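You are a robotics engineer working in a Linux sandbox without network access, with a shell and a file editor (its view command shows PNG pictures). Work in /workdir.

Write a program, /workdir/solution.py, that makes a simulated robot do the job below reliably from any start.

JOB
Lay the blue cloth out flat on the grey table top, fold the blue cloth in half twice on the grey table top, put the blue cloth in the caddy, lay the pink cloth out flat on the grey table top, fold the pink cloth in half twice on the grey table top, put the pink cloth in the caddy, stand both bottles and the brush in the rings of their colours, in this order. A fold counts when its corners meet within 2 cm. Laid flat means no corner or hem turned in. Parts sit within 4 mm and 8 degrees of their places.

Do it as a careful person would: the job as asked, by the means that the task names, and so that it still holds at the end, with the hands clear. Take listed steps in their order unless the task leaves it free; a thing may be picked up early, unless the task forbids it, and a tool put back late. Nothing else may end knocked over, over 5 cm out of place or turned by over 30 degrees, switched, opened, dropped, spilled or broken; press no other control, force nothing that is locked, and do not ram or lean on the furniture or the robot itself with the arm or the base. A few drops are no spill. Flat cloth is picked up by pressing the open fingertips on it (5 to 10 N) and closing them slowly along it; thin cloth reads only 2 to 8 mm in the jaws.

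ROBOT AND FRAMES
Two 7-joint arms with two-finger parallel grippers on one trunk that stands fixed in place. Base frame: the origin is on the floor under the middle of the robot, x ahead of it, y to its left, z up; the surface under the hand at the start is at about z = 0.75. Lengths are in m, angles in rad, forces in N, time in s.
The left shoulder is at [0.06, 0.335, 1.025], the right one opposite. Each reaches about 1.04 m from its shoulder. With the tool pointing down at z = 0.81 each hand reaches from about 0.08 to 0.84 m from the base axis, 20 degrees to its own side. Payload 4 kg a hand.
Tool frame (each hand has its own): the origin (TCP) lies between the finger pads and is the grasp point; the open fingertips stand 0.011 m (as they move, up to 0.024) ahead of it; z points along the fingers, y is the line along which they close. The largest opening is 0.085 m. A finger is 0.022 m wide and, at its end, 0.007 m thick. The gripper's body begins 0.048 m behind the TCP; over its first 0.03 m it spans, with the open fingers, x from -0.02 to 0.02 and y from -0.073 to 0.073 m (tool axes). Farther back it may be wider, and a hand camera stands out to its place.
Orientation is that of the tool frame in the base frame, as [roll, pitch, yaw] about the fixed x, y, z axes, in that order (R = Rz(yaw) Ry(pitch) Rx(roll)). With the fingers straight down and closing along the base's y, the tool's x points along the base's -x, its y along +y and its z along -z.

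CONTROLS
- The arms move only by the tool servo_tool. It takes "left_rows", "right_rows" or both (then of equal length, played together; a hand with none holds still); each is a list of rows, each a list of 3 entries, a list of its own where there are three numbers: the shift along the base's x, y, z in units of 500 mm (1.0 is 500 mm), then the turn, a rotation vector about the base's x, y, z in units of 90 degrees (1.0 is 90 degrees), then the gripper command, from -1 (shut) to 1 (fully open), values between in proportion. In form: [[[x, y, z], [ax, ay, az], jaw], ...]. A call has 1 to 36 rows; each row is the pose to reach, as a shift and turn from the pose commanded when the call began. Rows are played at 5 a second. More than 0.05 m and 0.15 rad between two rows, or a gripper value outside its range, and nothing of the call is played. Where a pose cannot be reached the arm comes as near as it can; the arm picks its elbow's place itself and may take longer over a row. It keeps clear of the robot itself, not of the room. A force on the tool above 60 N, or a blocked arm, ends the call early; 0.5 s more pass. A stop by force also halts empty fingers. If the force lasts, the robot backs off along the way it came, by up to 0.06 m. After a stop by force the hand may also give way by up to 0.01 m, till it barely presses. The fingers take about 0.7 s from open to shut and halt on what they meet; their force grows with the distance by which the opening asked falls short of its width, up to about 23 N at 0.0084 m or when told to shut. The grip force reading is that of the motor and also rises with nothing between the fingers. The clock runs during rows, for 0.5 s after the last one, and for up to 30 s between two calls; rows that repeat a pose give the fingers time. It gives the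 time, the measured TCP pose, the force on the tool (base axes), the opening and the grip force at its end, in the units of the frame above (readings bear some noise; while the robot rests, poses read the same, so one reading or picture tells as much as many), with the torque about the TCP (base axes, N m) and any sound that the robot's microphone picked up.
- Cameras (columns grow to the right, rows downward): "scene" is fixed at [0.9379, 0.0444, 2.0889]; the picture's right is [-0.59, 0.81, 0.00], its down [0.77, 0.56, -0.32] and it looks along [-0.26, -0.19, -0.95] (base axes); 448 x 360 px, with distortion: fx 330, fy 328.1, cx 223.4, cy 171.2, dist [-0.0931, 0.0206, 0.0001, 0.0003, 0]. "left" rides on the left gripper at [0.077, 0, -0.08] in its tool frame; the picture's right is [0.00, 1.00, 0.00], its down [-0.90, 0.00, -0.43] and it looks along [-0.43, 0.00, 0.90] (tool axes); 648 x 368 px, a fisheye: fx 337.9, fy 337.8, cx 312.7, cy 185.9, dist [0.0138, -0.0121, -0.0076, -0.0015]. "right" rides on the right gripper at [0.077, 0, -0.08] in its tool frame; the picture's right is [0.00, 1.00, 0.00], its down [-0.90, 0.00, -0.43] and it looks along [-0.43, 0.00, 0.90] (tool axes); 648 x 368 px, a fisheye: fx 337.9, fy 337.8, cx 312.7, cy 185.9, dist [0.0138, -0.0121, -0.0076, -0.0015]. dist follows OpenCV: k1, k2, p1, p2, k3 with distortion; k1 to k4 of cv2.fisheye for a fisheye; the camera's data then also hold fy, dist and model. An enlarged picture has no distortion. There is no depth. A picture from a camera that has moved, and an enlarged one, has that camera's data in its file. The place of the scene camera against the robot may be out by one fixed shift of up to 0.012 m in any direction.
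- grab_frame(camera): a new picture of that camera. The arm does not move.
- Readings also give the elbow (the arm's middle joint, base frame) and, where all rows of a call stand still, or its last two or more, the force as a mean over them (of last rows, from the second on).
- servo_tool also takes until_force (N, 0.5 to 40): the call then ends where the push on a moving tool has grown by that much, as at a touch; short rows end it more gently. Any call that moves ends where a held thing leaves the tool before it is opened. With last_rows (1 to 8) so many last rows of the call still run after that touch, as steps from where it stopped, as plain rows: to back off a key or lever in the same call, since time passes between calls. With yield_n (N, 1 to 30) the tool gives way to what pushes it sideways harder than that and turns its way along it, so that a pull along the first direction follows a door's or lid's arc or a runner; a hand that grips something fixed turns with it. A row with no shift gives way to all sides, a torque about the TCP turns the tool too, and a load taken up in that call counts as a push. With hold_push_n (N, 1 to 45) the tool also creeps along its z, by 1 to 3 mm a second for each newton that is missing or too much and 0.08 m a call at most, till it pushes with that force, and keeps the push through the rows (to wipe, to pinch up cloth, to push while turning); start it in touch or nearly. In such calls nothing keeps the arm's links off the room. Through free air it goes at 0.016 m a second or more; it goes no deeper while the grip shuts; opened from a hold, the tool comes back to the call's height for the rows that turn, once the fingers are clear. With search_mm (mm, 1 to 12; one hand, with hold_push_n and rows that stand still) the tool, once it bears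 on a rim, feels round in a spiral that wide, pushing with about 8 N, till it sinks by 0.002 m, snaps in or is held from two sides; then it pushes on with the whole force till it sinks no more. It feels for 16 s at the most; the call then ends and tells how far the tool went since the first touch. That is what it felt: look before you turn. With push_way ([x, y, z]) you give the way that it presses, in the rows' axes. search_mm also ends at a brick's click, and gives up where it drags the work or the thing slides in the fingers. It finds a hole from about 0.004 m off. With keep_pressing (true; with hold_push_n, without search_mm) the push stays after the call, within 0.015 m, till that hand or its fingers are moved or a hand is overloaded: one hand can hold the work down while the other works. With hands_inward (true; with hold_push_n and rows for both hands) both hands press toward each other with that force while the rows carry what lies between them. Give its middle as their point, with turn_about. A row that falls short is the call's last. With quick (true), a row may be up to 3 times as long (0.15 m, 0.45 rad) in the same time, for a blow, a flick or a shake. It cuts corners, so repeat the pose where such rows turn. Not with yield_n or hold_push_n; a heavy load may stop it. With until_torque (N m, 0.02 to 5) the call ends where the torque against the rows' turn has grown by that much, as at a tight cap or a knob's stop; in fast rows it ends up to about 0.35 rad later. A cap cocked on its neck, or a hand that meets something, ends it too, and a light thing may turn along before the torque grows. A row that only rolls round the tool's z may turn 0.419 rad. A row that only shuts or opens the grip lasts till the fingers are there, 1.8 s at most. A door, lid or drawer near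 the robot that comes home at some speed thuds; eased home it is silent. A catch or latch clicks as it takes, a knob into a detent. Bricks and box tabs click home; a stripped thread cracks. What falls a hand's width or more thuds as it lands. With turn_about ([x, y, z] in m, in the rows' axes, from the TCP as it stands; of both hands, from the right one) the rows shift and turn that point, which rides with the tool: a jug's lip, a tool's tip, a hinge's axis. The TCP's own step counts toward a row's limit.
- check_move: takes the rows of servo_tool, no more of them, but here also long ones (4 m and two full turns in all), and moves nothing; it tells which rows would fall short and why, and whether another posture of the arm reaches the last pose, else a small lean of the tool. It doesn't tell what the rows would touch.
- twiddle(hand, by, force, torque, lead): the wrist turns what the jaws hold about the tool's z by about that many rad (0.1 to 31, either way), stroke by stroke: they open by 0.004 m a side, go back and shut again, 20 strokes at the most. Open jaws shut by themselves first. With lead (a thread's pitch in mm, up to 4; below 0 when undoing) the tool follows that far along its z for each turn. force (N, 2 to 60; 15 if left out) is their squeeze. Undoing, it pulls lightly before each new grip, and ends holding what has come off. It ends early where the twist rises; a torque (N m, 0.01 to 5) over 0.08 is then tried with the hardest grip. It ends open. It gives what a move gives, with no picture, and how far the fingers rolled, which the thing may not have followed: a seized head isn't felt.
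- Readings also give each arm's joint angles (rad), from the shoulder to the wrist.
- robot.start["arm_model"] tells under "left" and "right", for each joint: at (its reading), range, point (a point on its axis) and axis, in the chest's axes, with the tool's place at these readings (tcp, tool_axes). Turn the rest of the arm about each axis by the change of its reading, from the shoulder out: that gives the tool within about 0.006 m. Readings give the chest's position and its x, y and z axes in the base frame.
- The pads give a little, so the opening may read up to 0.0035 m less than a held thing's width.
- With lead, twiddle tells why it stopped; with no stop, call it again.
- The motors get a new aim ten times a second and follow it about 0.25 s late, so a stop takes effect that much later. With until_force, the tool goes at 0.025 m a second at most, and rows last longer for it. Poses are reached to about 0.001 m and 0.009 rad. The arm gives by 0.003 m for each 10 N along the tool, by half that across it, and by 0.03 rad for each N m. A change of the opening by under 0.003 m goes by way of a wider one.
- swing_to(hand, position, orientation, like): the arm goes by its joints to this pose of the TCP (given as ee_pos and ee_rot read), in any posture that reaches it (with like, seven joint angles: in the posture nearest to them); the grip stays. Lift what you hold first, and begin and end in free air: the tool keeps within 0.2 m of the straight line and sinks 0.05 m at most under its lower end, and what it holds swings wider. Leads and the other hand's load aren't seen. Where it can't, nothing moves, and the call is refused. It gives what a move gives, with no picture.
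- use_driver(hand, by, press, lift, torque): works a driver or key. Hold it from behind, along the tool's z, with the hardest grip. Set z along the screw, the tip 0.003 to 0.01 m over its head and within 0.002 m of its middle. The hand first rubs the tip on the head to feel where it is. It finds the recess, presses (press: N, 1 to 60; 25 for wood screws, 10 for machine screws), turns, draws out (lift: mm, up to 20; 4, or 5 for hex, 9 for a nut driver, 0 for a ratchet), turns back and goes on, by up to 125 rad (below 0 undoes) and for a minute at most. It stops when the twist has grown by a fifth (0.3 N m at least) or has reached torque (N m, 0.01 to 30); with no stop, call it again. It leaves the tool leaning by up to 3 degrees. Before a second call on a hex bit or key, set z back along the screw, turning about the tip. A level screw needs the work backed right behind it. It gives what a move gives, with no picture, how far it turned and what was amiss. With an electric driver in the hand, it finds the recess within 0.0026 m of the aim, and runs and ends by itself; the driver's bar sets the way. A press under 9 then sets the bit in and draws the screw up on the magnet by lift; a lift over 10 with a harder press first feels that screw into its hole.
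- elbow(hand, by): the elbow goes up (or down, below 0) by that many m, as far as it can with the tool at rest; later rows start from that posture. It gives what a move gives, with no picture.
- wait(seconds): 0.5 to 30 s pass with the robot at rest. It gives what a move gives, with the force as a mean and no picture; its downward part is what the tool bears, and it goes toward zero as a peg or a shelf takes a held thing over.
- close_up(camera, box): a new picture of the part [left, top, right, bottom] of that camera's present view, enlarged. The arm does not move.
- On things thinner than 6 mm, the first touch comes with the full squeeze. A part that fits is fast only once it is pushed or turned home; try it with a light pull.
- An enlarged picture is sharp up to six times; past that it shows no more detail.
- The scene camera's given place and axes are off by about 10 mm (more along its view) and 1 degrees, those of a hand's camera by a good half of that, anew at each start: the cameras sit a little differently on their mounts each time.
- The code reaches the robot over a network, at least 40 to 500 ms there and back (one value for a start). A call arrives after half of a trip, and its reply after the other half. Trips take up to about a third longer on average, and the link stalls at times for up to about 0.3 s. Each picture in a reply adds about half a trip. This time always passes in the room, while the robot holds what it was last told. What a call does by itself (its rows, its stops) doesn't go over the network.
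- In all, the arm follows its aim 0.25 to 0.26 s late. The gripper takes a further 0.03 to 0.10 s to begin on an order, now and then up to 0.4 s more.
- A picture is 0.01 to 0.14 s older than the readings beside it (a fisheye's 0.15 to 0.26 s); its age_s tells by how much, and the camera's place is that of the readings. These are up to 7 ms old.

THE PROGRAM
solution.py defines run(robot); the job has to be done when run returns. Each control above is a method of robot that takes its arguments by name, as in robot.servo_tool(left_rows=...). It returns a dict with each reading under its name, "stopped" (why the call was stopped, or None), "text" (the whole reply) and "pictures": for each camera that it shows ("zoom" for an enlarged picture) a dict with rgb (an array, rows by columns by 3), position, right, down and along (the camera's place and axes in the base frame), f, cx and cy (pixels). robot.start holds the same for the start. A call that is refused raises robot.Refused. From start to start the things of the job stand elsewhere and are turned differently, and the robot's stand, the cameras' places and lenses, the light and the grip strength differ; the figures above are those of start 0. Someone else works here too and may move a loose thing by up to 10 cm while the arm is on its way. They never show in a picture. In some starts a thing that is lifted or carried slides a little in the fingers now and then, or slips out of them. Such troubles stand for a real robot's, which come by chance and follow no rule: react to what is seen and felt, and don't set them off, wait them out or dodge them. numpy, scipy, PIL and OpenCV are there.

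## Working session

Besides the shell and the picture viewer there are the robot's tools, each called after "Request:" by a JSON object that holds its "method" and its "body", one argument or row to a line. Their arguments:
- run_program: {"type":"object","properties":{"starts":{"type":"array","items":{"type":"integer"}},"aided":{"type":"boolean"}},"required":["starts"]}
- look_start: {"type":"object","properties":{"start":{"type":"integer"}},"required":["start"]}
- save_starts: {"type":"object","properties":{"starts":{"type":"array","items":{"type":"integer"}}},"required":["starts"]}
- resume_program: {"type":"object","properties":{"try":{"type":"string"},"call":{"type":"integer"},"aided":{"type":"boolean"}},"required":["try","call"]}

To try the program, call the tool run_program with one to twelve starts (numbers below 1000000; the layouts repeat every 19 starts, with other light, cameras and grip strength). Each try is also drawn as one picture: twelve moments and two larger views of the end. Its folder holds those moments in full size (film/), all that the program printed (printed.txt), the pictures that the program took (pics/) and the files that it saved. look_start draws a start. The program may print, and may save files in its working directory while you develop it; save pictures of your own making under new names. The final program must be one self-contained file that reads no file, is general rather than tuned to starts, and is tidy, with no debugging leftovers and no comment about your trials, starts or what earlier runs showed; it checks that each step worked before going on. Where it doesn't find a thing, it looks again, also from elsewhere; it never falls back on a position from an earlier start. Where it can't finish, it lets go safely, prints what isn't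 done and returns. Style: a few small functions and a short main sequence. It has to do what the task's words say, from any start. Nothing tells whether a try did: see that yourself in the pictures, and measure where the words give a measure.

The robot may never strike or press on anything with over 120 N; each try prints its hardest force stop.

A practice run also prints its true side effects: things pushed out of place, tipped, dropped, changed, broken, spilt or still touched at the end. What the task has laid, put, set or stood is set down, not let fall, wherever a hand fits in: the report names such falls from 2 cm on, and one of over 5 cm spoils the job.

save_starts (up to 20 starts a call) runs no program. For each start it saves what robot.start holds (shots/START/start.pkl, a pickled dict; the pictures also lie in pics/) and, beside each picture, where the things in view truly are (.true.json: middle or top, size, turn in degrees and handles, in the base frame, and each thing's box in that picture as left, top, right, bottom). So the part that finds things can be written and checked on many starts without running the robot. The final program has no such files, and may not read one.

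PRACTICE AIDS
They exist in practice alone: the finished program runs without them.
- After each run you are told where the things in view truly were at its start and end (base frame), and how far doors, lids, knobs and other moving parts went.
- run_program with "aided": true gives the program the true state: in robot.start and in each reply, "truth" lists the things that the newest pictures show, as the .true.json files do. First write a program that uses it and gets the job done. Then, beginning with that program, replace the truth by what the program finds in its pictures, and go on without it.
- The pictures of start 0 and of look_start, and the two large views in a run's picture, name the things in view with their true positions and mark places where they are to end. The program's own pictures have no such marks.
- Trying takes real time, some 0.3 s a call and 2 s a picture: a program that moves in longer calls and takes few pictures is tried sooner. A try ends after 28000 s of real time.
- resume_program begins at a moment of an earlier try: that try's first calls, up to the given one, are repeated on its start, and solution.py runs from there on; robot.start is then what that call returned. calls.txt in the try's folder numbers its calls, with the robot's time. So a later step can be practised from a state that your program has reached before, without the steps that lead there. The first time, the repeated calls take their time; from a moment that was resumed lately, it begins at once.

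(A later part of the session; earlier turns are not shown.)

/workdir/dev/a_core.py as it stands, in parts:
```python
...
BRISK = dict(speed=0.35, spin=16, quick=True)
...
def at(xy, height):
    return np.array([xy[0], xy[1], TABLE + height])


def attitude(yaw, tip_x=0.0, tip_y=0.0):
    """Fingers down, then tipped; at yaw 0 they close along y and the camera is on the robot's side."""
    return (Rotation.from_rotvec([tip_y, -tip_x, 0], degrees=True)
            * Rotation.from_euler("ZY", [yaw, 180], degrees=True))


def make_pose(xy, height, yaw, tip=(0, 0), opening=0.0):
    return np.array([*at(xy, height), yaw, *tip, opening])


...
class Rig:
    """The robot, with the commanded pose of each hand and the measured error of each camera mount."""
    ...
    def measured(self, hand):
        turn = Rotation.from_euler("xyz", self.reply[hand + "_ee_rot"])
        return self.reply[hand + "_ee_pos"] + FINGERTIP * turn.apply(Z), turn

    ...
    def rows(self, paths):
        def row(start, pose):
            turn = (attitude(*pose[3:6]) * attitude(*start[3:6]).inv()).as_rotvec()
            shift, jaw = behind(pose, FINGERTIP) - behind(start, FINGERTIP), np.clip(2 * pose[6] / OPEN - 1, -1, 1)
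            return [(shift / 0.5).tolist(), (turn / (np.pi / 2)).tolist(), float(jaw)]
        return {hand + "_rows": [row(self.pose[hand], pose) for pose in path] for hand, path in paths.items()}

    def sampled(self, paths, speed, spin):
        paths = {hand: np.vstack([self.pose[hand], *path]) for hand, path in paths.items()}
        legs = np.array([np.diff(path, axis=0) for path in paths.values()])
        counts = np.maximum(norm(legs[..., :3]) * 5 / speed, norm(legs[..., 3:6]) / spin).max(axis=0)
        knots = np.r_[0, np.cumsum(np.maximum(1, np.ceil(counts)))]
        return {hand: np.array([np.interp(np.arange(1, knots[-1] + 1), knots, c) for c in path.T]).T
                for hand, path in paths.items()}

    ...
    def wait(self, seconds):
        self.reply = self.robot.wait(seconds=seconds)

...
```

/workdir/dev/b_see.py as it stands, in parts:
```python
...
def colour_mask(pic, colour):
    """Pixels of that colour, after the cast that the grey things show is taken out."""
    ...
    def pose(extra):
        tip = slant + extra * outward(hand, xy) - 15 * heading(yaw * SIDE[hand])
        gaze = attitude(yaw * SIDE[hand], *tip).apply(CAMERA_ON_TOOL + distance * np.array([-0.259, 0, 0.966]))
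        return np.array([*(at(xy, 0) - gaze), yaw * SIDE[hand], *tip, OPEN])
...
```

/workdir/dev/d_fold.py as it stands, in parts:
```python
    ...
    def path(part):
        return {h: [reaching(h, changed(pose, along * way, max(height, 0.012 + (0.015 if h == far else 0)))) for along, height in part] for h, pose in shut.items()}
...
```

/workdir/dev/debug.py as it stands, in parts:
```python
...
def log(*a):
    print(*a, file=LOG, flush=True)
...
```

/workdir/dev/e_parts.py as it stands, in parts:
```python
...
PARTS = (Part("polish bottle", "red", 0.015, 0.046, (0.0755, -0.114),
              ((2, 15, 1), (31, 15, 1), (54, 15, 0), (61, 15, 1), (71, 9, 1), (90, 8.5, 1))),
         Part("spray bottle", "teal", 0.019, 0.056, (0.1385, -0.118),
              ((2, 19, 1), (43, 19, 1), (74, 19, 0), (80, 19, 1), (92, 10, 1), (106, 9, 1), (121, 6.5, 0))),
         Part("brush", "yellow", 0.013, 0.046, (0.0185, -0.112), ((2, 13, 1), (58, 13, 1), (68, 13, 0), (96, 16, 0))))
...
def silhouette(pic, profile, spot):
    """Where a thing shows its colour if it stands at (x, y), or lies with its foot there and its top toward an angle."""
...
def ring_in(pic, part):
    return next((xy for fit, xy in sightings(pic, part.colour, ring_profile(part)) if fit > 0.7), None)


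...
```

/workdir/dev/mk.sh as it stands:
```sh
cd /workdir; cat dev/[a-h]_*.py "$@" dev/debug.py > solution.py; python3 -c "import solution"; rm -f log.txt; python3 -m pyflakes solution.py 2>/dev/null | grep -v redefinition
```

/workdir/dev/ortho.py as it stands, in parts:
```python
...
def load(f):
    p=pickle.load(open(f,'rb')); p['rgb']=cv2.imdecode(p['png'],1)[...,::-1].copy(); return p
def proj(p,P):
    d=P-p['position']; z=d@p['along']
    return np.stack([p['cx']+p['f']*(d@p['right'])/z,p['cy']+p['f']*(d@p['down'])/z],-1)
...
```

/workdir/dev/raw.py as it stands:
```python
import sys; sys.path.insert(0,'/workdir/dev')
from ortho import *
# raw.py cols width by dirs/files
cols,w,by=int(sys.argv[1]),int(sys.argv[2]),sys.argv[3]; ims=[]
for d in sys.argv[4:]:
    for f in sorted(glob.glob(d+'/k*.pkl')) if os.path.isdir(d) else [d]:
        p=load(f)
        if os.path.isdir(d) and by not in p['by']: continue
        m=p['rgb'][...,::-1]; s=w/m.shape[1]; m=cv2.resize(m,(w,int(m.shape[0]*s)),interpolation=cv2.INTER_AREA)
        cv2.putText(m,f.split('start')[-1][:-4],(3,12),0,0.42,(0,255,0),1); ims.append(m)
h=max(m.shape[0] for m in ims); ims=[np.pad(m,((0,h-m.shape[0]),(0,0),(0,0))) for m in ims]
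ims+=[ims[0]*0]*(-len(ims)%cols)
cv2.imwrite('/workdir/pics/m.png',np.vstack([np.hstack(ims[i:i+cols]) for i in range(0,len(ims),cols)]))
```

Request:
{"method": "run_program", "body": {
  "starts": [3,7,13,16,1,4],
  "aided": true
}}

```text
start 3: the program ran to its end; ended at 164 s after 85 calls; force stops 0; side effects: none; picture: runs/037_start3/film.png
truly, at the start (base frame, m): blue cloth middle [0.482, 0.331, 0.771], its own corners [[0.494, 0.346, 0.751], [0.488, 0.262, 0.751], [0.444, 0.346, 0.797], [0.564, 0.426, 0.751]], 27% lying open; grey table top top [0.75, 0.05, 0.75], turned 90.0 degrees; caddy top [0.572, -0.215, 0.754], turned -90.0 degrees; pink cloth middle [0.713, 0.381, 0.763], its own corners [[0.659, 0.441, 0.751], [0.67, 0.365, 0.751], [0.8, 0.276, 0.751], [0.736, 0.299, 0.771]], 24% lying open; spray bottle middle [0.405, -0.441, 0.81], turned -8.0 degrees; polish bottle middle [0.62, -0.502, 0.795], turned 30.0 degrees; dusting brush middle [0.481, -0.425, 0.798], turned 63.0 degrees; panel caddy middle [0.572, -0.238, 0.77], turned -90.0 degrees
truly, at the end (base frame, m): blue cloth middle [0.556, 0.13, 0.759], its own corners [[0.462, 0.111, 0.755], [0.594, 0.016, 0.752], [0.58, 0.045, 0.769], [0.558, 0.268, 0.751]], 43% lying open; grey table top top [0.75, 0.05, 0.75], turned 90.0 degrees; caddy top [0.572, -0.215, 0.754], turned -90.0 degrees; pink cloth middle [0.713, 0.381, 0.763], its own corners [[0.659, 0.441, 0.751], [0.67, 0.365, 0.751], [0.8, 0.276, 0.751], [0.736, 0.299, 0.771]], 24% lying open; spray bottle middle [0.711, -0.334, 0.814], turned -6.0 degrees; polish bottle middle [0.647, -0.33, 0.799], turned 30.0 degrees; dusting brush middle [0.589, -0.328, 0.802], turned 64.0 degrees; panel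 caddy middle [0.572, -0.238, 0.77], turned -90.0 degrees

start 7: the program ran to its end; ended at 196 s after 88 calls; force stops 0; side effects: none; picture: runs/037_start7/film.png
truly, at the start (base frame, m): blue cloth middle [0.349, 0.467, 0.768], its own corners [[0.352, 0.482, 0.751], [0.35, 0.39, 0.751], [0.322, 0.464, 0.79], [0.407, 0.59, 0.751]], 30% lying open; grey table top top [0.65, 0.1, 0.75], turned 90.0 degrees; caddy top [0.472, -0.165, 0.754], turned -90.0 degrees; pink cloth middle [0.603, 0.378, 0.769], its own corners [[0.514, 0.423, 0.751], [0.571, 0.344, 0.751], [0.729, 0.384, 0.751], [0.641, 0.407, 0.769]], 20% lying open; spray bottle middle [0.37, -0.355, 0.81], turned -87.0 degrees; polish bottle middle [0.556, -0.435, 0.795], turned -174.0 degrees; dusting brush middle [0.597, -0.361, 0.798], turned 16.0 degrees; panel caddy middle [0.472, -0.188, 0.77], turned -90.0 degrees
truly, at the end (base frame, m): blue cloth middle [0.559, 0.164, 0.762], its own corners [[0.482, 0.108, 0.772], [0.591, 0.067, 0.751], [0.563, 0.097, 0.755], [0.557, 0.294, 0.751]], 33% lying open; grey table top top [0.65, 0.1, 0.75], turned 90.0 degrees; caddy top [0.472, -0.165, 0.754], turned -90.0 degrees; pink cloth middle [0.602, 0.381, 0.767], its own corners [[0.512, 0.428, 0.751], [0.563, 0.342, 0.751], [0.729, 0.384, 0.751], [0.641, 0.408, 0.769]], 20% lying open; spray bottle middle [0.611, -0.284, 0.814], turned -80.0 degrees; polish bottle middle [0.547, -0.28, 0.799], turned 173.0 degrees; dusting brush middle [0.49, -0.278, 0.802], turned -51.0 degrees; panel caddy middle [0.472, -0.189, 0.77], turned -90.0 degrees

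start 13: the program ran to its end; ended at 186 s after 94 calls; force stops 0; side effects: none; picture: runs/037_start13/film.png
truly, at the start (base frame, m): blue cloth middle [0.476, 0.299, 0.767], its own corners [[0.493, 0.292, 0.751], [0.496, 0.231, 0.761], [0.484, 0.321, 0.793], [0.534, 0.401, 0.751]], 30% lying open; grey table top top [0.75, -0.05, 0.75], turned 90.0 degrees; caddy top [0.572, -0.315, 0.754], turned -90.0 degrees; pink cloth middle [0.689, 0.229, 0.768], its own corners [[0.626, 0.284, 0.751], [0.633, 0.202, 0.751], [0.796, 0.16, 0.751], [0.787, 0.243, 0.755]], 24% lying open; spray bottle middle [0.544, -0.591, 0.81], turned 100.0 degrees; polish bottle middle [0.68, -0.577, 0.795], turned -113.0 degrees; dusting brush middle [0.589, -0.516, 0.798], turned 131.0 degrees; panel caddy middle [0.572, -0.338, 0.77], turned -90.0 degrees
truly, at the end (base frame, m): blue cloth middle [0.554, 0.056, 0.761], its own corners [[0.558, 0.043, 0.751], [0.489, -0.037, 0.751], [0.629, -0.06, 0.751], [0.568, 0.108, 0.751]], 43% lying open; grey table top top [0.75, -0.05, 0.75], turned 90.0 degrees; caddy top [0.572, -0.315, 0.754], turned -90.0 degrees; pink cloth middle [0.689, 0.229, 0.768], its own corners [[0.626, 0.284, 0.751], [0.633, 0.202, 0.751], [0.796, 0.16, 0.751], [0.787, 0.243, 0.755]], 24% lying open; spray bottle middle [0.712, -0.434, 0.814], turned 91.0 degrees; polish bottle middle [0.648, -0.43, 0.799], turned -113.0 degrees; dusting brush middle [0.59, -0.428, 0.802], turned 132.0 degrees; panel caddy middle [0.572, -0.338, 0.77], turned -90.0 degrees

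start 16: the program ran to its end; ended at 141 s after 81 calls; force stops 0; side effects: none; picture: runs/037_start16/film.png
truly, at the start (base frame, m): blue cloth middle [0.509, 0.434, 0.771], its own corners [[0.515, 0.445, 0.751], [0.514, 0.364, 0.754], [0.488, 0.458, 0.79], [0.587, 0.515, 0.751]], 27% lying open; grey table top top [0.8, 0.1, 0.75], turned 90.0 degrees; caddy top [0.622, -0.165, 0.754], turned -90.0 degrees; pink cloth middle [0.743, 0.467, 0.765], its own corners [[0.669, 0.495, 0.751], [0.732, 0.446, 0.751], [0.868, 0.435, 0.751], [0.806, 0.519, 0.753]], 26% lying open; spray bottle middle [0.497, -0.365, 0.81], turned -149.0 degrees; polish bottle middle [0.756, -0.383, 0.795], turned 154.0 degrees; dusting brush middle [0.596, -0.387, 0.798], turned 62.0 degrees; panel caddy middle [0.622, -0.188, 0.77], turned -90.0 degrees
truly, at the end (base frame, m): blue cloth middle [0.598, 0.173, 0.763], its own corners [[0.536, 0.148, 0.751], [0.646, 0.058, 0.752], [0.597, 0.104, 0.785], [0.595, 0.289, 0.751]], 41% lying open; grey table top top [0.8, 0.1, 0.75], turned 90.0 degrees; caddy top [0.622, -0.165, 0.754], turned -90.0 degrees; pink cloth middle [0.743, 0.467, 0.765], its own corners [[0.669, 0.495, 0.751], [0.732, 0.446, 0.751], [0.868, 0.435, 0.751], [0.806, 0.519, 0.753]], 26% lying open; spray bottle middle [0.763, -0.284, 0.814], turned -150.0 degrees; polish bottle middle [0.697, -0.279, 0.799], turned 153.0 degrees; dusting brush middle [0.64, -0.278, 0.802], turned 63.0 degrees; panel caddy middle [0.622, -0.188, 0.77], turned -90.0 degrees

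start 1: the program ran to its end; ended at 204 s after 98 calls; force stops 0; side effects: none; picture: runs/037_start1/film.png
truly, at the start (base frame, m): blue cloth middle [0.435, 0.304, 0.766], its own corners [[0.438, 0.297, 0.751], [0.404, 0.204, 0.751], [0.419, 0.311, 0.787], [0.508, 0.367, 0.751]], 28% lying open; grey table top top [0.7, -0.05, 0.75], turned 90.0 degrees; caddy top [0.522, -0.315, 0.754], turned -90.0 degrees; pink cloth middle [0.669, 0.222, 0.769], its own corners [[0.591, 0.275, 0.751], [0.611, 0.179, 0.751], [0.791, 0.217, 0.751], [0.75, 0.266, 0.763]], 22% lying open; spray bottle middle [0.401, -0.499, 0.81], turned -179.0 degrees; polish bottle middle [0.642, -0.571, 0.795], turned -23.0 degrees; dusting brush middle [0.482, -0.511, 0.798], turned -154.0 degrees; panel caddy middle [0.522, -0.338, 0.77], turned -90.0 degrees
truly, at the end (base frame, m): blue cloth middle [0.552, -0.014, 0.763], its own corners [[0.502, -0.052, 0.757], [0.567, 0.113, 0.764], [0.554, 0.016, 0.751], [0.563, -0.105, 0.751]], 38% lying open; grey table top top [0.7, -0.05, 0.75], turned 90.0 degrees; caddy top [0.519, -0.318, 0.754], turned -92.0 degrees; pink cloth middle [0.669, 0.222, 0.769], its own corners [[0.591, 0.275, 0.751], [0.611, 0.179, 0.751], [0.791, 0.217, 0.751], [0.75, 0.266, 0.763]], 22% lying open; spray bottle middle [0.653, -0.442, 0.814], turned -175.0 degrees; polish bottle middle [0.59, -0.436, 0.799], turned -25.0 degrees; dusting brush middle [0.532, -0.431, 0.802], turned -151.0 degrees; panel caddy middle [0.518, -0.341, 0.77], turned -92.0 degrees

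start 4: the program ran to its end; ended at 206 s after 110 calls; force stops 0; side effects: none; picture: runs/037_start4/film.png
truly, at the start (base frame, m): blue cloth middle [0.381, 0.326, 0.77], its own corners [[0.36, 0.314, 0.751], [0.368, 0.228, 0.776], [0.49, 0.365, 0.751], [0.383, 0.41, 0.751]], 30% lying open; grey table top top [0.7, -0.05, 0.75], turned 90.0 degrees; caddy top [0.522, -0.315, 0.754], turned -90.0 degrees; pink cloth middle [0.638, 0.262, 0.768], its own corners [[0.572, 0.316, 0.751], [0.592, 0.23, 0.751], [0.755, 0.203, 0.751], [0.731, 0.292, 0.765]], 25% lying open; spray bottle middle [0.426, -0.55, 0.81], turned -2.0 degrees; polish bottle middle [0.511, -0.525, 0.795], turned -135.0 degrees; dusting brush middle [0.631, -0.524, 0.798], turned -136.0 degrees; panel caddy middle [0.522, -0.338, 0.77], turned -90.0 degrees
truly, at the end (base frame, m): blue cloth middle [0.558, 0.002, 0.761], its own corners [[0.614, -0.083, 0.751], [0.511, -0.06, 0.764], [0.563, 0.103, 0.78], [0.572, -0.085, 0.759]], 27% lying open; grey table top top [0.7, -0.05, 0.75], turned 90.0 degrees; caddy top [0.521, -0.315, 0.754], turned -91.0 degrees; pink cloth middle [0.638, 0.262, 0.768], its own corners [[0.572, 0.316, 0.751], [0.592, 0.23, 0.751], [0.755, 0.203, 0.751], [0.731, 0.292, 0.765]], 25% lying open; spray bottle middle [0.668, -0.433, 0.823], turned -6.0 degrees; polish bottle middle [0.595, -0.431, 0.799], turned -157.0 degrees; dusting brush middle [0.873, -0.719, 0.765], turned -28.0 degrees; panel caddy middle [0.52, -0.338, 0.77], turned -91.0 degrees
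```

```bash
cd /workdir; for d in runs/037*; do echo $d; grep -h "^NOTE\|^WIDTHS\|^pick_part\|^seat_part\|^raise\|SOUND\|TEXT" $d/log.txt | sed 's/(,\([^,]*\),.*->/\1/; s/TEXT.*| stopped/STOP/' | cut -c1-110 | tr '\n' ';'; echo; done; grep -n "NOTE short" runs/037_start4/log.txt; tail -62 runs/037_start4/log.txt | sed 's/ q .*elb [-0-9.]*//' | cut -c1-170
```

```text
runs/037_start1
WIDTHS [0.0018];WIDTHS [0.0296];pick_part  red True;NOTE short 26.8;     STOP in row 3 (right hand): it sank and bears again, or is held from two sides; the commanded pose is now;NOTE search 0.8;seat_part  red True;WIDTHS [0.0383];pick_part  teal True;NOTE short 28.8;     TEXT right joints allow a turn about the tool's z of: [4.189, -3.665] | the right tool went since the fir;NOTE search 2.5;seat_part  teal True;WIDTHS [0.0319];pick_part  yellow True;NOTE short 26.3;     TEXT right joints allow a turn about the tool's z of: [4.538, -3.84] | the right tool went since the firs;NOTE search 2.4;seat_part  yellow True;
runs/037_start13
WIDTHS [0.0025];WIDTHS [0.0293];pick_part  red True;NOTE short 28.0;     STOP in row 3 (right hand): it sank and bears again, or is held from two sides; the commanded pose is now;NOTE search 1.8;seat_part  red True;WIDTHS [0.038];pick_part  teal True;NOTE short 26.5;     STOP in row 3 (right hand): it sank and bears again, or is held from two sides; the commanded pose is now;NOTE search 1.1;seat_part  teal True;WIDTHS [0.0306];pick_part  yellow True;NOTE short 29.5;     STOP in row 3 (right hand): it sank and bears again, or is held from two sides; the commanded pose is now;NOTE search 2.5;seat_part  yellow True;
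runs/037_start16
WIDTHS [0.0018];WIDTHS [0.0296];pick_part  red True;NOTE short 0.3;seat_part  red True;WIDTHS [0.0376];pick_part  teal True;NOTE short 2.7;seat_part  teal True;WIDTHS [0.031];pick_part  yellow True;NOTE short 28.5;     STOP in row 3 (right hand): it sank and bears again, or is held from two sides; the commanded pose is now;NOTE search 2.7;seat_part  yellow True;
runs/037_start3
WIDTHS [0.002];WIDTHS [0.0296];pick_part  red True;NOTE short 28.1;     STOP in row 3 (right hand): it sank and bears again, or is held from two sides; the commanded pose is now;NOTE search 2.5;seat_part  red True;WIDTHS [0.0375];pick_part  teal True;NOTE short 27.1;     STOP in row 3 (right hand): it sank and bears again, or is held from two sides; the commanded pose is now;NOTE search 2.3;seat_part  teal True;WIDTHS [0.0313];pick_part  yellow True;NOTE short 27.4;     STOP in row 3 (right hand): it sank and bears again, or is held from two sides; the commanded pose is now;NOTE search 1.6;seat_part  yellow True;
runs/037_start4
WIDTHS [0.0015];WIDTHS [0.0296];pick_part  red True;NOTE short 26.6;     STOP in row 3 (right hand): it sank and bears again, or is held from two sides; the commanded pose is now;NOTE search 1.5;seat_part  red True;WIDTHS [0.038];pick_part  teal True;     STOP in row 8 (right hand): the held thing left the tool; the commanded pose is now the measured one;seat_part  teal False;WIDTHS [0.0377];pick_part  teal True;NOTE short 31.7;     STOP in row 3 (right hand): it sank and bears again, or is held from two sides; the commanded pose is now;NOTE search 13.4;seat_part  teal True;WIDTHS [0.0263];  SOUND heard: thud;     STOP in row 10 (right hand): the held thing left the tool; the commanded pose is now the measured one;raise_part  yellow None;NOTE CRASH <run_path>.Unfinished: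 the brush or its ring is not to be seen;
runs/037_start7
WIDTHS [0.0021];WIDTHS [0.0299];pick_part  red True;NOTE short 4.3;seat_part  red True;WIDTHS [0.0377];pick_part  teal True;     TEXT right joints allow a turn about the tool's z of: [4.014, -4.014];     TEXT right joints allow a turn about the tool's z of: [4.189, -4.189];NOTE short -0.0;seat_part  teal True;WIDTHS [0.0328];pick_part  yellow True;NOTE short 24.7;     STOP in row 3 (right hand): it sank and bears again, or is held from two sides; the commanded pose is now;NOTE search -0.2;seat_part  yellow True;
59:NOTE short 26.6
106:NOTE short 31.7
   #75 pic 16 right
ring_in (pic, teal) -> None
   #76 t=138 w129 carry right 0.566 -0.492 0.860 -180 18 -0 0.000 miss 1 w 0.0372 F [-0.5, -0.5, -0.3]  
   #78 pic 17 right
ring_in (pic, teal) -> [0.6608, -0.4341]
   #79 t=142 w133 carry right 0.665 -0.434 0.860 -180 18 -0 0.000 miss 1 w 0.0372 F [0.0, -0.1, -0.2]  
   #80 t=144 w135 lower right 0.665 -0.434 0.808 -180 18 -0 0.000 miss 32 w 0.0372 F [0.5, 0.9, -0.6] NOTOK in row 6 (right hand): the force on the tool changed by as muc
NOTE short 31.7
   #81 t=159 w154 seat_part right 0.665 -0.435 0.840 -180 18 0 0.000 miss 19 w 0.0376 F [-1.0, -0.4, 0.6] NOTOK in row 3 (right hand): it sank and bears again, or is held
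     TEXT right joints allow a turn about the tool's z of: [4.014, -3.665] | the right tool went since the first touch: [0.0046, 0.0025, -0.018] | stopped in row 3 (right
   #82 t=160 w155 lower right 0.669 -0.433 0.808 -176 17 -1 0.000 miss 13 w 0.0376 F [0.1, -0.6, 0.1] NOTOK in row 2 (right hand): the force on the tool changed by as muc
NOTE search 13.4
seat_part (, teal, [0.5236, -0.3137, -0.1778], {red: [0.5987, -0.4281], yellow: [0.6314, -0.5219]}) -> True
   #83 t=162 w157 release right 0.669 -0.433 0.885 -176 17 -1 0.058 miss 2 w 0.0581 F [-1.0, 0.4, 0.1]  
   #84 t=165 w159 travel right 0.523 -0.491 1.050 -90 -0 15 0.085 miss 2 w 0.0851 F [0.1, 0.7, 0.7]  
   #86 pic 18 right
ring_in (pic, yellow) -> [0.5364, -0.426]
part_in (pic, yellow, [0.5364, -0.426]) -> [0.5767, -0.5607, 394.1859]
   #87 t=168 w162 travel right 0.619 -0.532 0.885 -146 0 0 0.050 miss 2 w 0.05 F [0.7, -0.5, -0.1]  
   #88 t=174 w165 lower right 0.619 -0.532 0.757 -146 0 0 0.050 miss 1 w 0.05 F [-0.4, 0.3, -0.5]  
   #89 t=177 w167 grasp right 0.619 -0.532 0.757 -146 0 0 0.000 miss 1 w 0.0263 F [-0.4, -0.2, -0.1]  
WIDTHS [0.0263]
  SOUND heard: thud
   #90 t=180 w169 raise_part right 0.429 -0.074 0.892 -235 0 0 0.000 miss 331 w 0.0 F [-0.1, 1.6, 1.0] NOTOK in row 10 (right hand): the held thing left the tool; the com
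     TEXT right joints allow a turn about the tool's z of: [4.014, -3.665] | heard: thud | stopped in row 10 (right hand): the held thing left the tool; the commanded pos
   #91 t=181 w170 release right 0.558 -0.379 0.904 -175 0 -0 0.046 miss 5 w 0.0455 F [-0.3, -0.4, -0.1]  
raise_part (, yellow, [0.5767, -0.5607, 394.1859], [0.4289, -0.0736]) -> None
   #92 t=184 w171 travel right 0.518 -0.491 1.050 -90 -0 15 0.085 miss 2 w 0.0849 F [-0.1, -0.5, 0.1]  
   #94 pic 19 right
ring_in (pic, yellow) -> [0.5366, -0.4261]
part_in (pic, yellow, [0.5366, -0.4261]) -> None
   #95 t=187 w174 travel right 0.518 -0.641 1.050 -90 -0 15 0.085 miss 7 w 0.0849 F [0.3, 0.3, -0.2]  
   #97 pic 20 right
part_in (pic, yellow, [0.5366, -0.4261]) -> None
   #98 t=190 w176 travel right 0.368 -0.491 1.050 -90 -0 15 0.085 miss 9 w 0.0849 F [-0.3, -0.1, 0.3]  
   #100 pic 21 right
part_in (pic, yellow, [0.5366, -0.4261]) -> None
   #101 t=194 w179 travel right 0.652 -0.489 1.050 -90 3 14 0.085 miss 7 w 0.0849 F [0.3, -0.5, -0.1]  
   #103 pic 22 right
part_in (pic, yellow, [0.5366, -0.4261]) -> None
   #104 t=198 w182 travel right 0.518 -0.191 1.050 -90 -0 15 0.085 miss 3 w 0.0849 F [-0.4, -0.3, 0.0]  
   #106 pic 23 right
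part_in (pic, yellow, [0.5366, -0.4261]) -> None
   #107 t=201 w185 travel left 0.492 0.097 0.986 180 10 14 0.085 miss 2 w 0.0852 F [-0.1, 0.7, -0.8]  
   #107 t=201 w185 travel right 0.520 -0.320 1.010 -150 0 0 0.085 miss 2 w 0.0849 F [0.3, 0.2, 0.2]  
  SWING {'hand': 'right', 'position': [0.52, -0.32011150524687265, 1.034], 'orientation': [3.141592653589793, 4.440892098500626e-16, 0.5235987755982989], 'like': [0.3, 0.
   #110 pic 24 left
part_in (pic, yellow, [0.5366, -0.4261]) -> None
NOTE CRASH <run_path>.Unfinished: the brush or its ring is not to be seen
Traceback (most recent call last):
  File "solution.py", line 1023, in run
    try: _run(Spy(robot))
         ~~~~^^^^^^^^^^^^
  File "solution.py", line 956, in run
    caddy = stand_part(rig, part, caddy)
  File "solution.py", line 916, in stand_part
    caddy, others = survey(rig, part, caddy)
                    ~~~~~~^^^^^^^^^^^^^^^^^^
  File "solution.py", line 811, in survey
    raise Unfinished(f"the {part.name} or its ring is not to be seen")
<run_path>.Unfinished: the brush or its ring is not to be seen
```

```bash
cd /workdir; python3 dev/raw.py 6 270 seat_part runs/037_start*
```

```text
(no output)
```

View /workdir/pics/m.png

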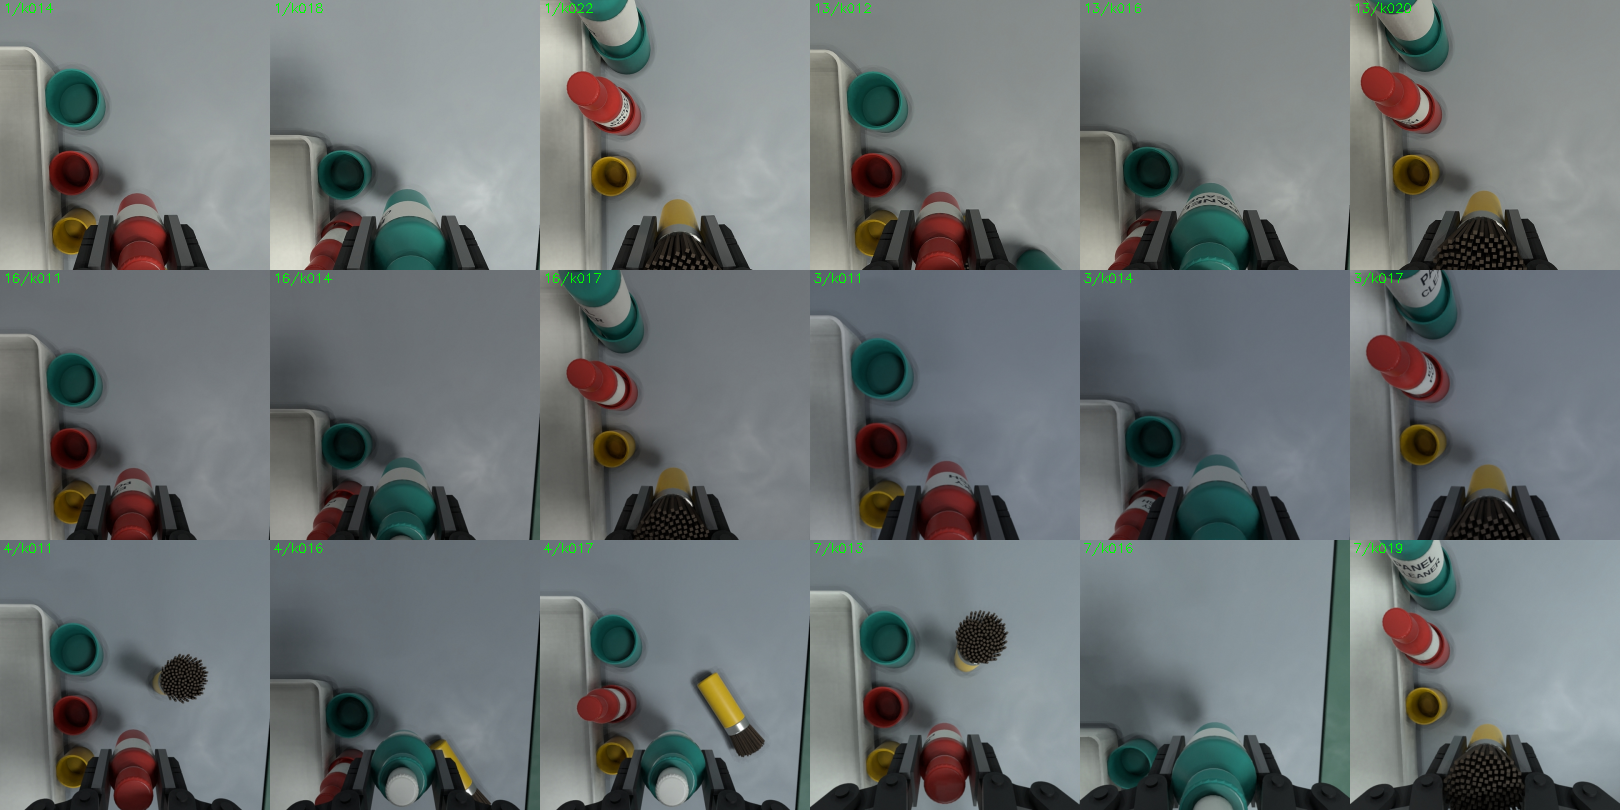

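```bash
cd /workdir; sed -n 66,100p runs/037_start4/log.txt | sed 's/ q .*elb [-0-9.]*//' | cut -c1-150; python3 - <<'EOF'
import pickle
for k in range(11,25):
    p=pickle.load(open(f'/workdir/runs/037_start4/k{k:03d}.pkl','rb'))
    print(k,[(t['name'][:3],t['centre'],t['tilt']) for t in p['truth'] or [] if 'bottle' in t['name'] or 'brush' in t['name']])
EOF
python3 dev/raw.py 5 300 x runs/037_start4/k01[234589].pkl runs/037_start4/k02[0-3].pkl
```

```text
   #51 t=90 w96 travel right 0.522 -0.491 1.050 -90 -0 15 0.085 miss 4 w 0.0854 F [0.0, -0.4, 0.6]  
   #53 pic 12 right
ring_in (pic, teal) -> [0.6617, -0.4323]
part_in (pic, teal, [0.6617, -0.4323]) -> [0.4261, -0.5491]
part_in (pic, yellow, [0.5417, -0.4259]) -> [0.6323, -0.5217]
   #54 t=94 w99 travel right 0.410 -0.479 0.885 -180 18 0 0.000 miss 5 w 0.0 F [-0.3, 0.3, -0.7]  
   #56 pic 13 right
part_in (pic, teal, [0.6617, -0.4323]) -> [0.426, -0.5496]
   #57 t=97 w102 travel right 0.430 -0.550 0.885 -180 18 0 0.062 miss 2 w 0.063 F [-0.6, -0.5, 0.3]  
   #58 t=101 w104 lower right 0.430 -0.550 0.806 -180 18 0 0.062 miss 3 w 0.063 F [-0.3, 0.7, 0.5]  
   #59 t=103 w105 grasp right 0.430 -0.550 0.806 -180 18 0 0.000 miss 3 w 0.038 F [-0.6, 0.1, 1.1]  
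WIDTHS [0.038]
pick_part (, teal, [0.4261, -0.5491], -180, [0.6617, -0.4323]) -> True
   #60 t=105 w107 carry right 0.641 -0.492 0.860 -180 18 -0 0.000 miss 212 w 0.0 F [1.2, 1.5, -0.1] NOTOK in row 8 (right hand): the held thing left t
     TEXT right joints allow a turn about the tool's z of: [4.712, -3.665] | stopped in row 8 (right hand): the held thing left the tool; the commande
   #61 t=108 w108 carry right 0.566 -0.492 0.860 -180 18 -0 0.000 miss 3 w 0.0 F [0.5, -0.1, 0.4]  
   #62 t=111 w110 carry right 0.705 -0.522 0.860 -180 18 -0 0.000 miss 3 w 0.0 F [0.4, -0.2, -0.1]  
seat_part (, teal, [0.5236, -0.3138, -0.1778], {red: [0.5979, -0.4276], yellow: [0.6323, -0.5217]}) -> False
   #63 t=113 w111 release right 0.705 -0.522 0.885 -180 18 -0 0.058 miss 4 w 0.0575 F [0.0, 0.8, 0.3]  
   #64 t=116 w112 travel right 0.523 -0.491 1.050 -90 -0 15 0.085 miss 1 w 0.0851 F [0.9, 0.3, -0.5]  
   #66 pic 14 right
ring_in (pic, teal) -> [0.6617, -0.4321]
part_in (pic, teal, [0.6617, -0.4321]) -> [0.4227, -0.5498]
part_in (pic, yellow, [0.5417, -0.4258]) -> [0.6314, -0.5219]
   #67 t=120 w115 travel right 0.407 -0.480 0.885 -180 18 0 0.000 miss 5 w 0.0002 F [0.3, 0.0, -0.2]  
   #69 pic 15 right
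part_in (pic, teal, [0.6617, -0.4321]) -> [0.4221, -0.5507]
   #70 t=122 w118 travel right 0.426 -0.551 0.885 -180 18 0 0.062 miss 2 w 0.0629 F [0.3, 0.6, 0.2]  
   #71 t=126 w120 lower right 0.426 -0.551 0.806 -180 18 0 0.062 miss 4 w 0.0629 F [-0.7, 0.5, 0.0]  
   #72 t=129 w121 grasp right 0.422 -0.548 0.806 -180 18 -0 0.000 miss 1 w 0.0377 F [-0.2, -0.3, 0.1]  
WIDTHS [0.0377]
pick_part (, teal, [0.4227, -0.5498], -180, [0.6617, -0.4321]) -> True
   #73 t=134 w125 carry right 0.641 -0.492 0.860 -180 18 -0 0.000 miss 2 w 0.0372 F [-0.7, 0.6, -0.5]  
   #75 pic 16 right
ring_in (pic, teal) -> None
11 [('spr', [0.426, -0.55, 0.81], 0), ('pol', [0.574, -0.489, 0.85], 0), ('dus', [0.631, -0.524, 0.798], 0)]
12 [('spr', [0.426, -0.55, 0.81], 0), ('pol', [0.599, -0.431, 0.799], 0), ('dus', [0.631, -0.524, 0.798], 0)]
13 [('spr', [0.426, -0.55, 0.81], 0), ('pol', [0.599, -0.431, 0.799], 0), ('dus', [0.631, -0.524, 0.798], 0)]
14 [('spr', [0.423, -0.551, 0.81], 0), ('pol', [0.599, -0.431, 0.799], 0), ('dus', [0.631, -0.524, 0.798], 0)]
15 [('spr', [0.423, -0.551, 0.81], 0), ('pol', [0.599, -0.431, 0.799], 0), ('dus', [0.631, -0.524, 0.798], 0)]
16 [('spr', [0.641, -0.491, 0.862], 8), ('pol', [0.599, -0.431, 0.799], 0), ('dus', [0.586, -0.556, 0.765], 88)]
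17 [('spr', [0.564, -0.492, 0.86], 8), ('pol', [0.599, -0.431, 0.799], 0), ('dus', [0.586, -0.556, 0.765], 88)]
18 [('spr', [0.668, -0.433, 0.823], 12), ('pol', [0.595, -0.431, 0.799], 0), ('dus', [0.586, -0.556, 0.765], 88)]
19 [('spr', [0.668, -0.433, 0.823], 12), ('pol', [0.595, -0.431, 0.799], 0), ('dus', [0.873, -0.719, 0.765], 88)]
20 [('spr', [0.668, -0.433, 0.823], 12), ('pol', [0.595, -0.431, 0.799], 0), ('dus', [0.873, -0.719, 0.765], 88)]
21 [('spr', [0.668, -0.433, 0.823], 12), ('pol', [0.595, -0.431, 0.799], 0), ('dus', [0.873, -0.719, 0.765], 88)]
22 [('spr', [0.668, -0.433, 0.823], 12), ('pol', [0.595, -0.431, 0.799], 0), ('dus', [0.873, -0.719, 0.765], 88)]
23 [('spr', [0.668, -0.433, 0.823], 12), ('pol', [0.595, -0.431, 0.799], 0), ('dus', [0.873, -0.719, 0.765], 88)]
24 [('spr', [0.668, -0.433, 0.823], 12), ('pol', [0.595, -0.431, 0.799], 0), ('dus', [0.873, -0.719, 0.765], 88)]
```

View /workdir/pics/m.png

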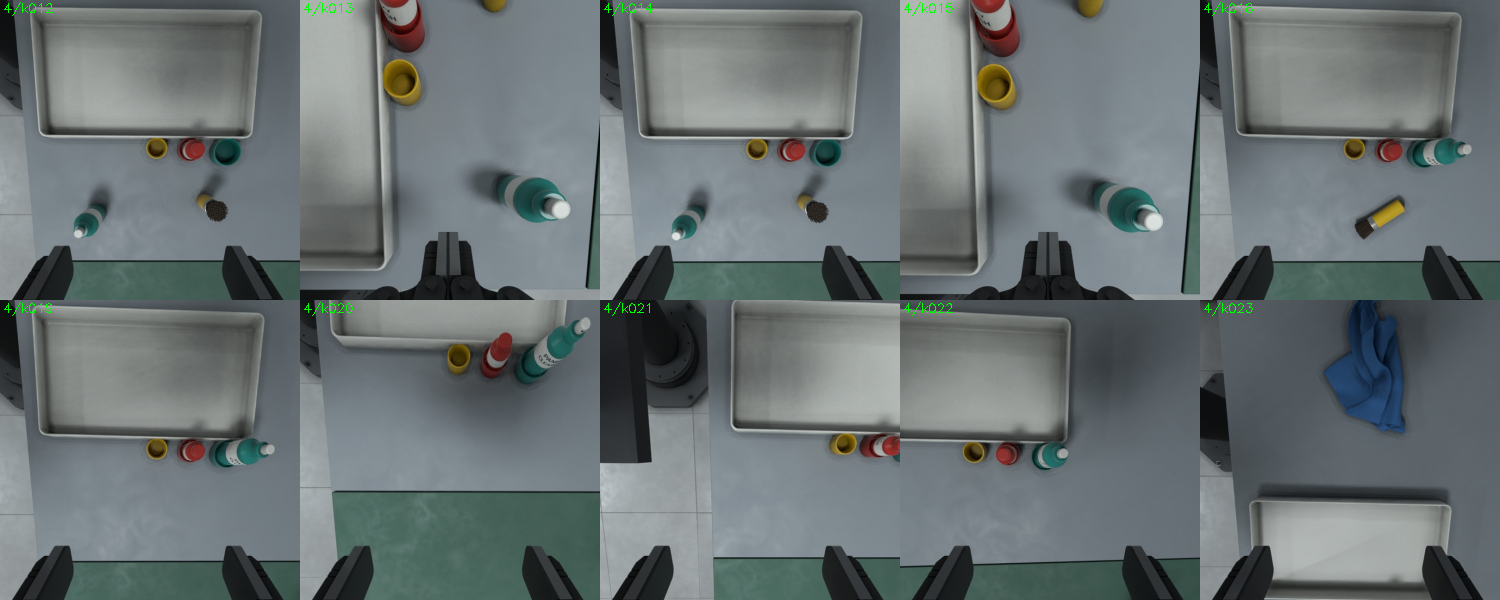

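```bash
cd /workdir; grep -ho "went since the first touch: [^|]*" runs/037*/log.txt | cut -c28- | tr '\n' ' '; python3 - <<'EOF'
import pickle,glob,re,numpy as np
for d in sorted(glob.glob('/workdir/runs/037*')):
    L=open(d+'/log.txt').read().split('\n')
    for i,l in enumerate(L):
        m=re.match(r'\s+#\d+ pic (\d+)',l)
        if m and 'carry' in L[i-1] and '[' in L[i+1].split('->')[-1]:
            p=pickle.load(open(d+'/k%03d.pkl'%int(m[1]),'rb')); col=L[i+1].split(', ')[1][0]
            T={t['name'][:3]:t for t in p['truth']}; t=T[{'r':'pol','t':'spr','y':'dus'}[col]]
            ring=np.array(eval(L[i+1].split('->')[1])); c=T['cad']['top'] if 'cad' in T else np.add(T['pan']['centre'],[0,.023,0])
            print(d[-3:],col,'ring-caddy',np.round((ring-c[:2])*1000,1),'part-cam',np.round((t['centre'][:2]-p['position'][:2])*1000,1),'part-cmd',np.round((t['centre'][:2]-np.array(L[i-1].split()[5:7],float))*1000,1),t['tilt'],t['foot_top_z'][0])
EOF
```

```text
 [0.0001, 0.0003, -0.0249]   [-0.0009, -0.0027, -0.0006]  [0.0006, -0.0028, 0.0008]  [-0.0006, 0.0009, -0.0256]   [-0.0018, 0.0002, -0.0251]   [-0.0026, 0.0053, -0.0272]   [-0.0011, 0.0011, -0.0257]   [-0.0031, -0.0008, -0.0257]   [-0.0007, 0.004, -0.0248]   [-0.0017, 0.0008, -0.0258]   [-0.0023, -0.0017, -0.0251]   [0.0046, 0.0025, -0.018]   [-0.0005, 0.0007, -0.0254]  rt1 r ring-caddy [  75.1 -117. ] part-cam [-46.6  -2.1] part-cmd [-6.  1.] 0 0.804
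rt1 t ring-caddy [ 139.1 -121.7] part-cam [-50.5  -1.5] part-cmd [-4. -3.] 0 0.805
rt1 y ring-caddy [  13.7 -115.5] part-cam [-49.4  -2.3] part-cmd [-5.  1.] 0 0.805
t13 r ring-caddy [  77.2 -115.7] part-cam [-45.7   0.1] part-cmd [-5. -1.] 0 0.805
t13 t ring-caddy [ 141.2 -119.9] part-cam [-43.7   0.9] part-cmd [-3.  1.] 0 0.805
t13 y ring-caddy [  19.  -113.9] part-cam [-42.7  -1. ] part-cmd [-2. -3.] 2 0.803
t16 r ring-caddy [  76.9 -116. ] part-cam [-54.5   3. ] part-cmd [-6.  1.] 0 0.806
t16 t ring-caddy [ 141.2 -120.3] part-cam [-51.7   2.6] part-cmd [-3.  2.] 0 0.803
t16 y ring-caddy [  18.9 -114.1] part-cam [-53.1   3. ] part-cmd [-4.  0.] 0 0.803
rt3 r ring-caddy [  78.1 -114.8] part-cam [-47.2  -1.7] part-cmd [-3.  0.] 0 0.803
rt3 t ring-caddy [ 141.3 -119.8] part-cam [-47.3  -1.6] part-cmd [-4. -1.] 0 0.805
rt3 y ring-caddy [  18.9 -113.3] part-cam [-46.9  -1.9] part-cmd [-4.  0.] 0 0.805
rt4 r ring-caddy [  76.6 -114. ] part-cam [-48.9  -1. ] part-cmd [-3. -1.] 0 0.805
rt4 t ring-caddy [ 138.8 -119.1] part-cam [-45.5  -1. ] part-cmd [-2.  0.] 8 0.797
rt7 r ring-caddy [  77.2 -115.4] part-cam [-42.4  -2.1] part-cmd [-5. -1.] 0 0.802
rt7 t ring-caddy [ 144.3 -120. ] part-cam [-42.3  -1. ] part-cmd [-6.  0.] 3 0.82
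rt7 y ring-caddy [  19.  -113.5] part-cam [-41.4  -3.3] part-cmd [-4. -1.] 2 0.808
```

```bash
cd /workdir; cat > /tmp/ring.py <<'EOF'
import sys,time; sys.path.insert(0,'/workdir/dev')
from ortho import *
for f in 'a_core b_see e_parts'.split(): exec(open(f'dev/{f}.py').read())
off={'red':(0.0757,-0.1148),'teal':(0.1395,-0.119),'yellow':(0.018,-0.113)}
ims=[]
for f in ['13/k012','13/k016','13/k020','3/k011','3/k014','3/k017','16/k011','4/k013','4/k020']:
    p=load('runs/037_start%s.pkl'%f); T={t['name'][:3]:t for t in p['truth']}; c=T['cad']['top'] if 'cad' in T else np.add(T['pan']['centre'],[0,.023,0])
    for part in PARTS:
        xy=ring_in(p,part)
        if xy is None: continue
        m=cv2.GaussianBlur(colour_mask(p,part.colour).astype(np.float32),(0,0),1)*2-1
        g=lambda v:-(silhouette(p,[(1,v[4],1),(v[2],v[3],1)],v[:2]/1e3)*m).sum()
        x0=np.r_[xy*1e3,38,part.radius*1e3+3.5,part.radius*1e3+3.5]
        r=minimize(g,x0,method='Nelder-Mead',options=dict(initial_simplex=np.vstack([x0,x0-2*np.eye(5)]))).x
        print(f,part.colour,np.round(r-np.r_[1e3*(np.array(c[:2])+off[part.colour]),0,part.radius*1e3,part.radius*1e3],1),np.round((xy-p['position'][:2])*1e3))
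        if f in('13/k012','4/k013','3/k017'): ims.append(cv2.resize(cv2.getRectSubPix(p['rgb'][...,::-1].copy(),(180,180),tuple(proj(p,at(xy,.02)))),None,fx=2,fy=2))
cv2.imwrite('pics/m.png',np.hstack(ims))
EOF
python3 /tmp/ring.py; for d in runs/019_start*; do awk '/^   #/ && $13=="miss" && $0 !~ /NOTOK/ {n[$4]++; s[$4]+=$14; if($14>=4) b[$4]++} END{for(k in n) printf "%s n%d mean%.1f big%d; ", k,n[k],s[k]/n[k],b[k]; print ""}' $d/log.txt; done
```

```text
13/k012 red [ 1.6 -0.7 37.6  4.2  2.6] [-19.  59.]
13/k012 teal [-0.3 -0.1 37.   4.   2.2] [42. 54.]
13/k016 teal [ 1.7 -0.7 37.2  4.1  2. ] [-18.  57.]
13/k020 yellow [ 1.3 -1.  37.5  4.4  2.4] [-20.  59.]
3/k011 red [ 2.2  0.1 36.7  4.5  2.6] [-22.  58.]
3/k011 teal [ 0.5 -0.3 37.6  4.   1.9] [40. 53.]
3/k011 yellow [ 5.   3.7 40.6  0.2  1. ] [-78.  61.]
3/k014 teal [ 1.7 -0.4 37.4  4.   2.4] [-20.  59.]
3/k017 yellow [ 1.  -0.1 36.7  4.7  2.5] [-21.  57.]
16/k011 red [ 1.6 -1.5 37.4  4.5  2.5] [-27.  61.]
16/k011 teal [-0.1 -1.5 37.8  4.   1.9] [36. 57.]
16/k011 yellow [ 3.7  1.1 38.5  2.5  1.3] [-82.  64.]
4/k013 yellow [-0.9  0.8 36.1  4.7  3. ] [85. 46.]
4/k020 yellow [-2.3  0.8 36.1  5.4  2.9] [ 19. 155.]
spread n28 mean2.0 big1; travel n56 mean2.0 big4; let_go n18 mean1.7 big0; trail n8 mean2.2 big1; withdraw n2 mean3.5 big1; pinch n58 mean3.1 big20; 
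spread n28 mean2.9 big7; travel n78 mean3.5 big35; let_go n27 mean2.6 big6; stow n4 mean2.8 big1; trail n6 mean3.2 big3; withdraw n1 mean5.0 big1; pinch n84 mean3.8 big43; fold n8 mean2.5 big1; 
spread n36 mean1.3 big0; travel n83 mean1.3 big0; let_go n29 mean1.2 big0; stow n2 mean0.5 big0; trail n12 mean1.3 big0; withdraw n3 mean1.7 big0; pinch n96 mean3.5 big41; fold n4 mean1.0 big0; 
spread n28 mean1.4 big0; travel n57 mean1.5 big0; let_go n18 mean1.3 big0; trail n8 mean1.5 big0; withdraw n2 mean3.0 big0; pinch n58 mean3.1 big20; 
spread n24 mean1.4 big0; travel n56 mean1.5 big1; let_go n19 mean1.1 big0; trail n4 mean2.5 big1; withdraw n1 mean1.0 big0; pinch n54 mean3.3 big22; fold n2 mean1.5 big0; 
spread n26 mean1.3 big1; travel n55 mean1.4 big2; let_go n15 mean1.3 big0; trail n6 mean1.3 big0; withdraw n2 mean1.0 big0; pinch n57 mean3.4 big22; 
```

View /workdir/pics/m.png

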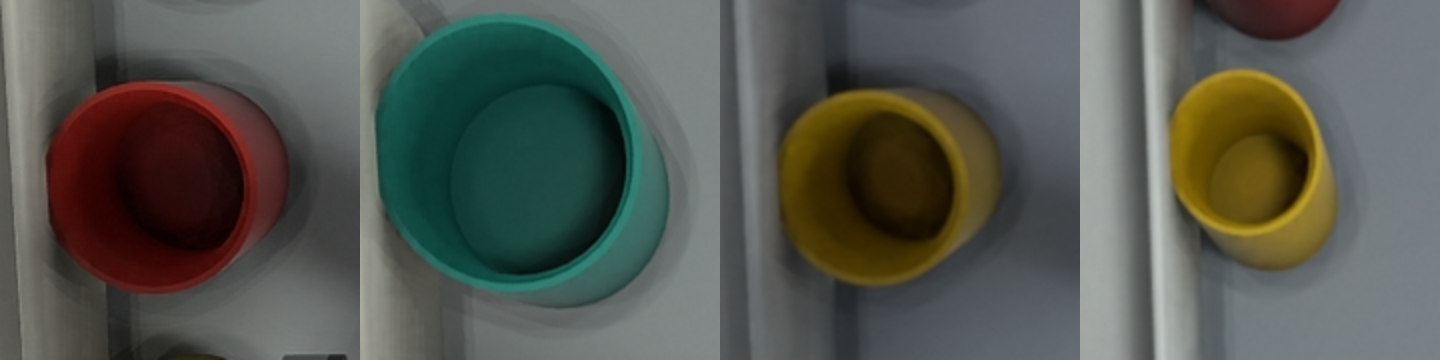

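```bash
cd /workdir; cp dev/x.py dev/x_parts.py; cat > dev/x.py <<'EOF'
def run(robot):
    rig = Rig(robot)
    def err(h, p):
        pl, t = rig.measured(h)
        return np.round((pl - p[:3]) * 1000, 1).tolist(), np.round((t * attitude(*p[3:6]).inv()).as_rotvec() * 1000).astype(int).tolist()
    def go(p, **k):
        paths = rig.sampled({"right": p}, k.pop("speed"), k.pop("spin", 7))
        rig.reply = robot.servo_tool(**rig.rows(paths), **k); rig.pose["right"] = p[-1]
        a = err("right", p[-1]); rig.wait(0.5); b = err("right", p[-1]); rig.wait(1); log("NOTE", bool(k), a, b, err("right", p[-1])[0])
    for xy, yaw in (((0.45, -0.05), -180), ((0.6, 0.0), -90), ((0.4, -0.1), -270), ((0.55, -0.05), -150)):
        go([make_pose(xy, 0.2, yaw), make_pose(xy, 0.1, yaw)], **BRISK)
        go([make_pose(xy, 0.07, yaw)], speed=0.05)
        go([make_pose(np.add(xy, [0.02, 0]), 0.07, yaw)], speed=0.05)
        go([make_pose(np.add(xy, [0.02, -0.02]), 0.07, yaw)], speed=0.05)
EOF
sh dev/mk.sh dev/z.py dev/x.py
```

```text
(no output)
```

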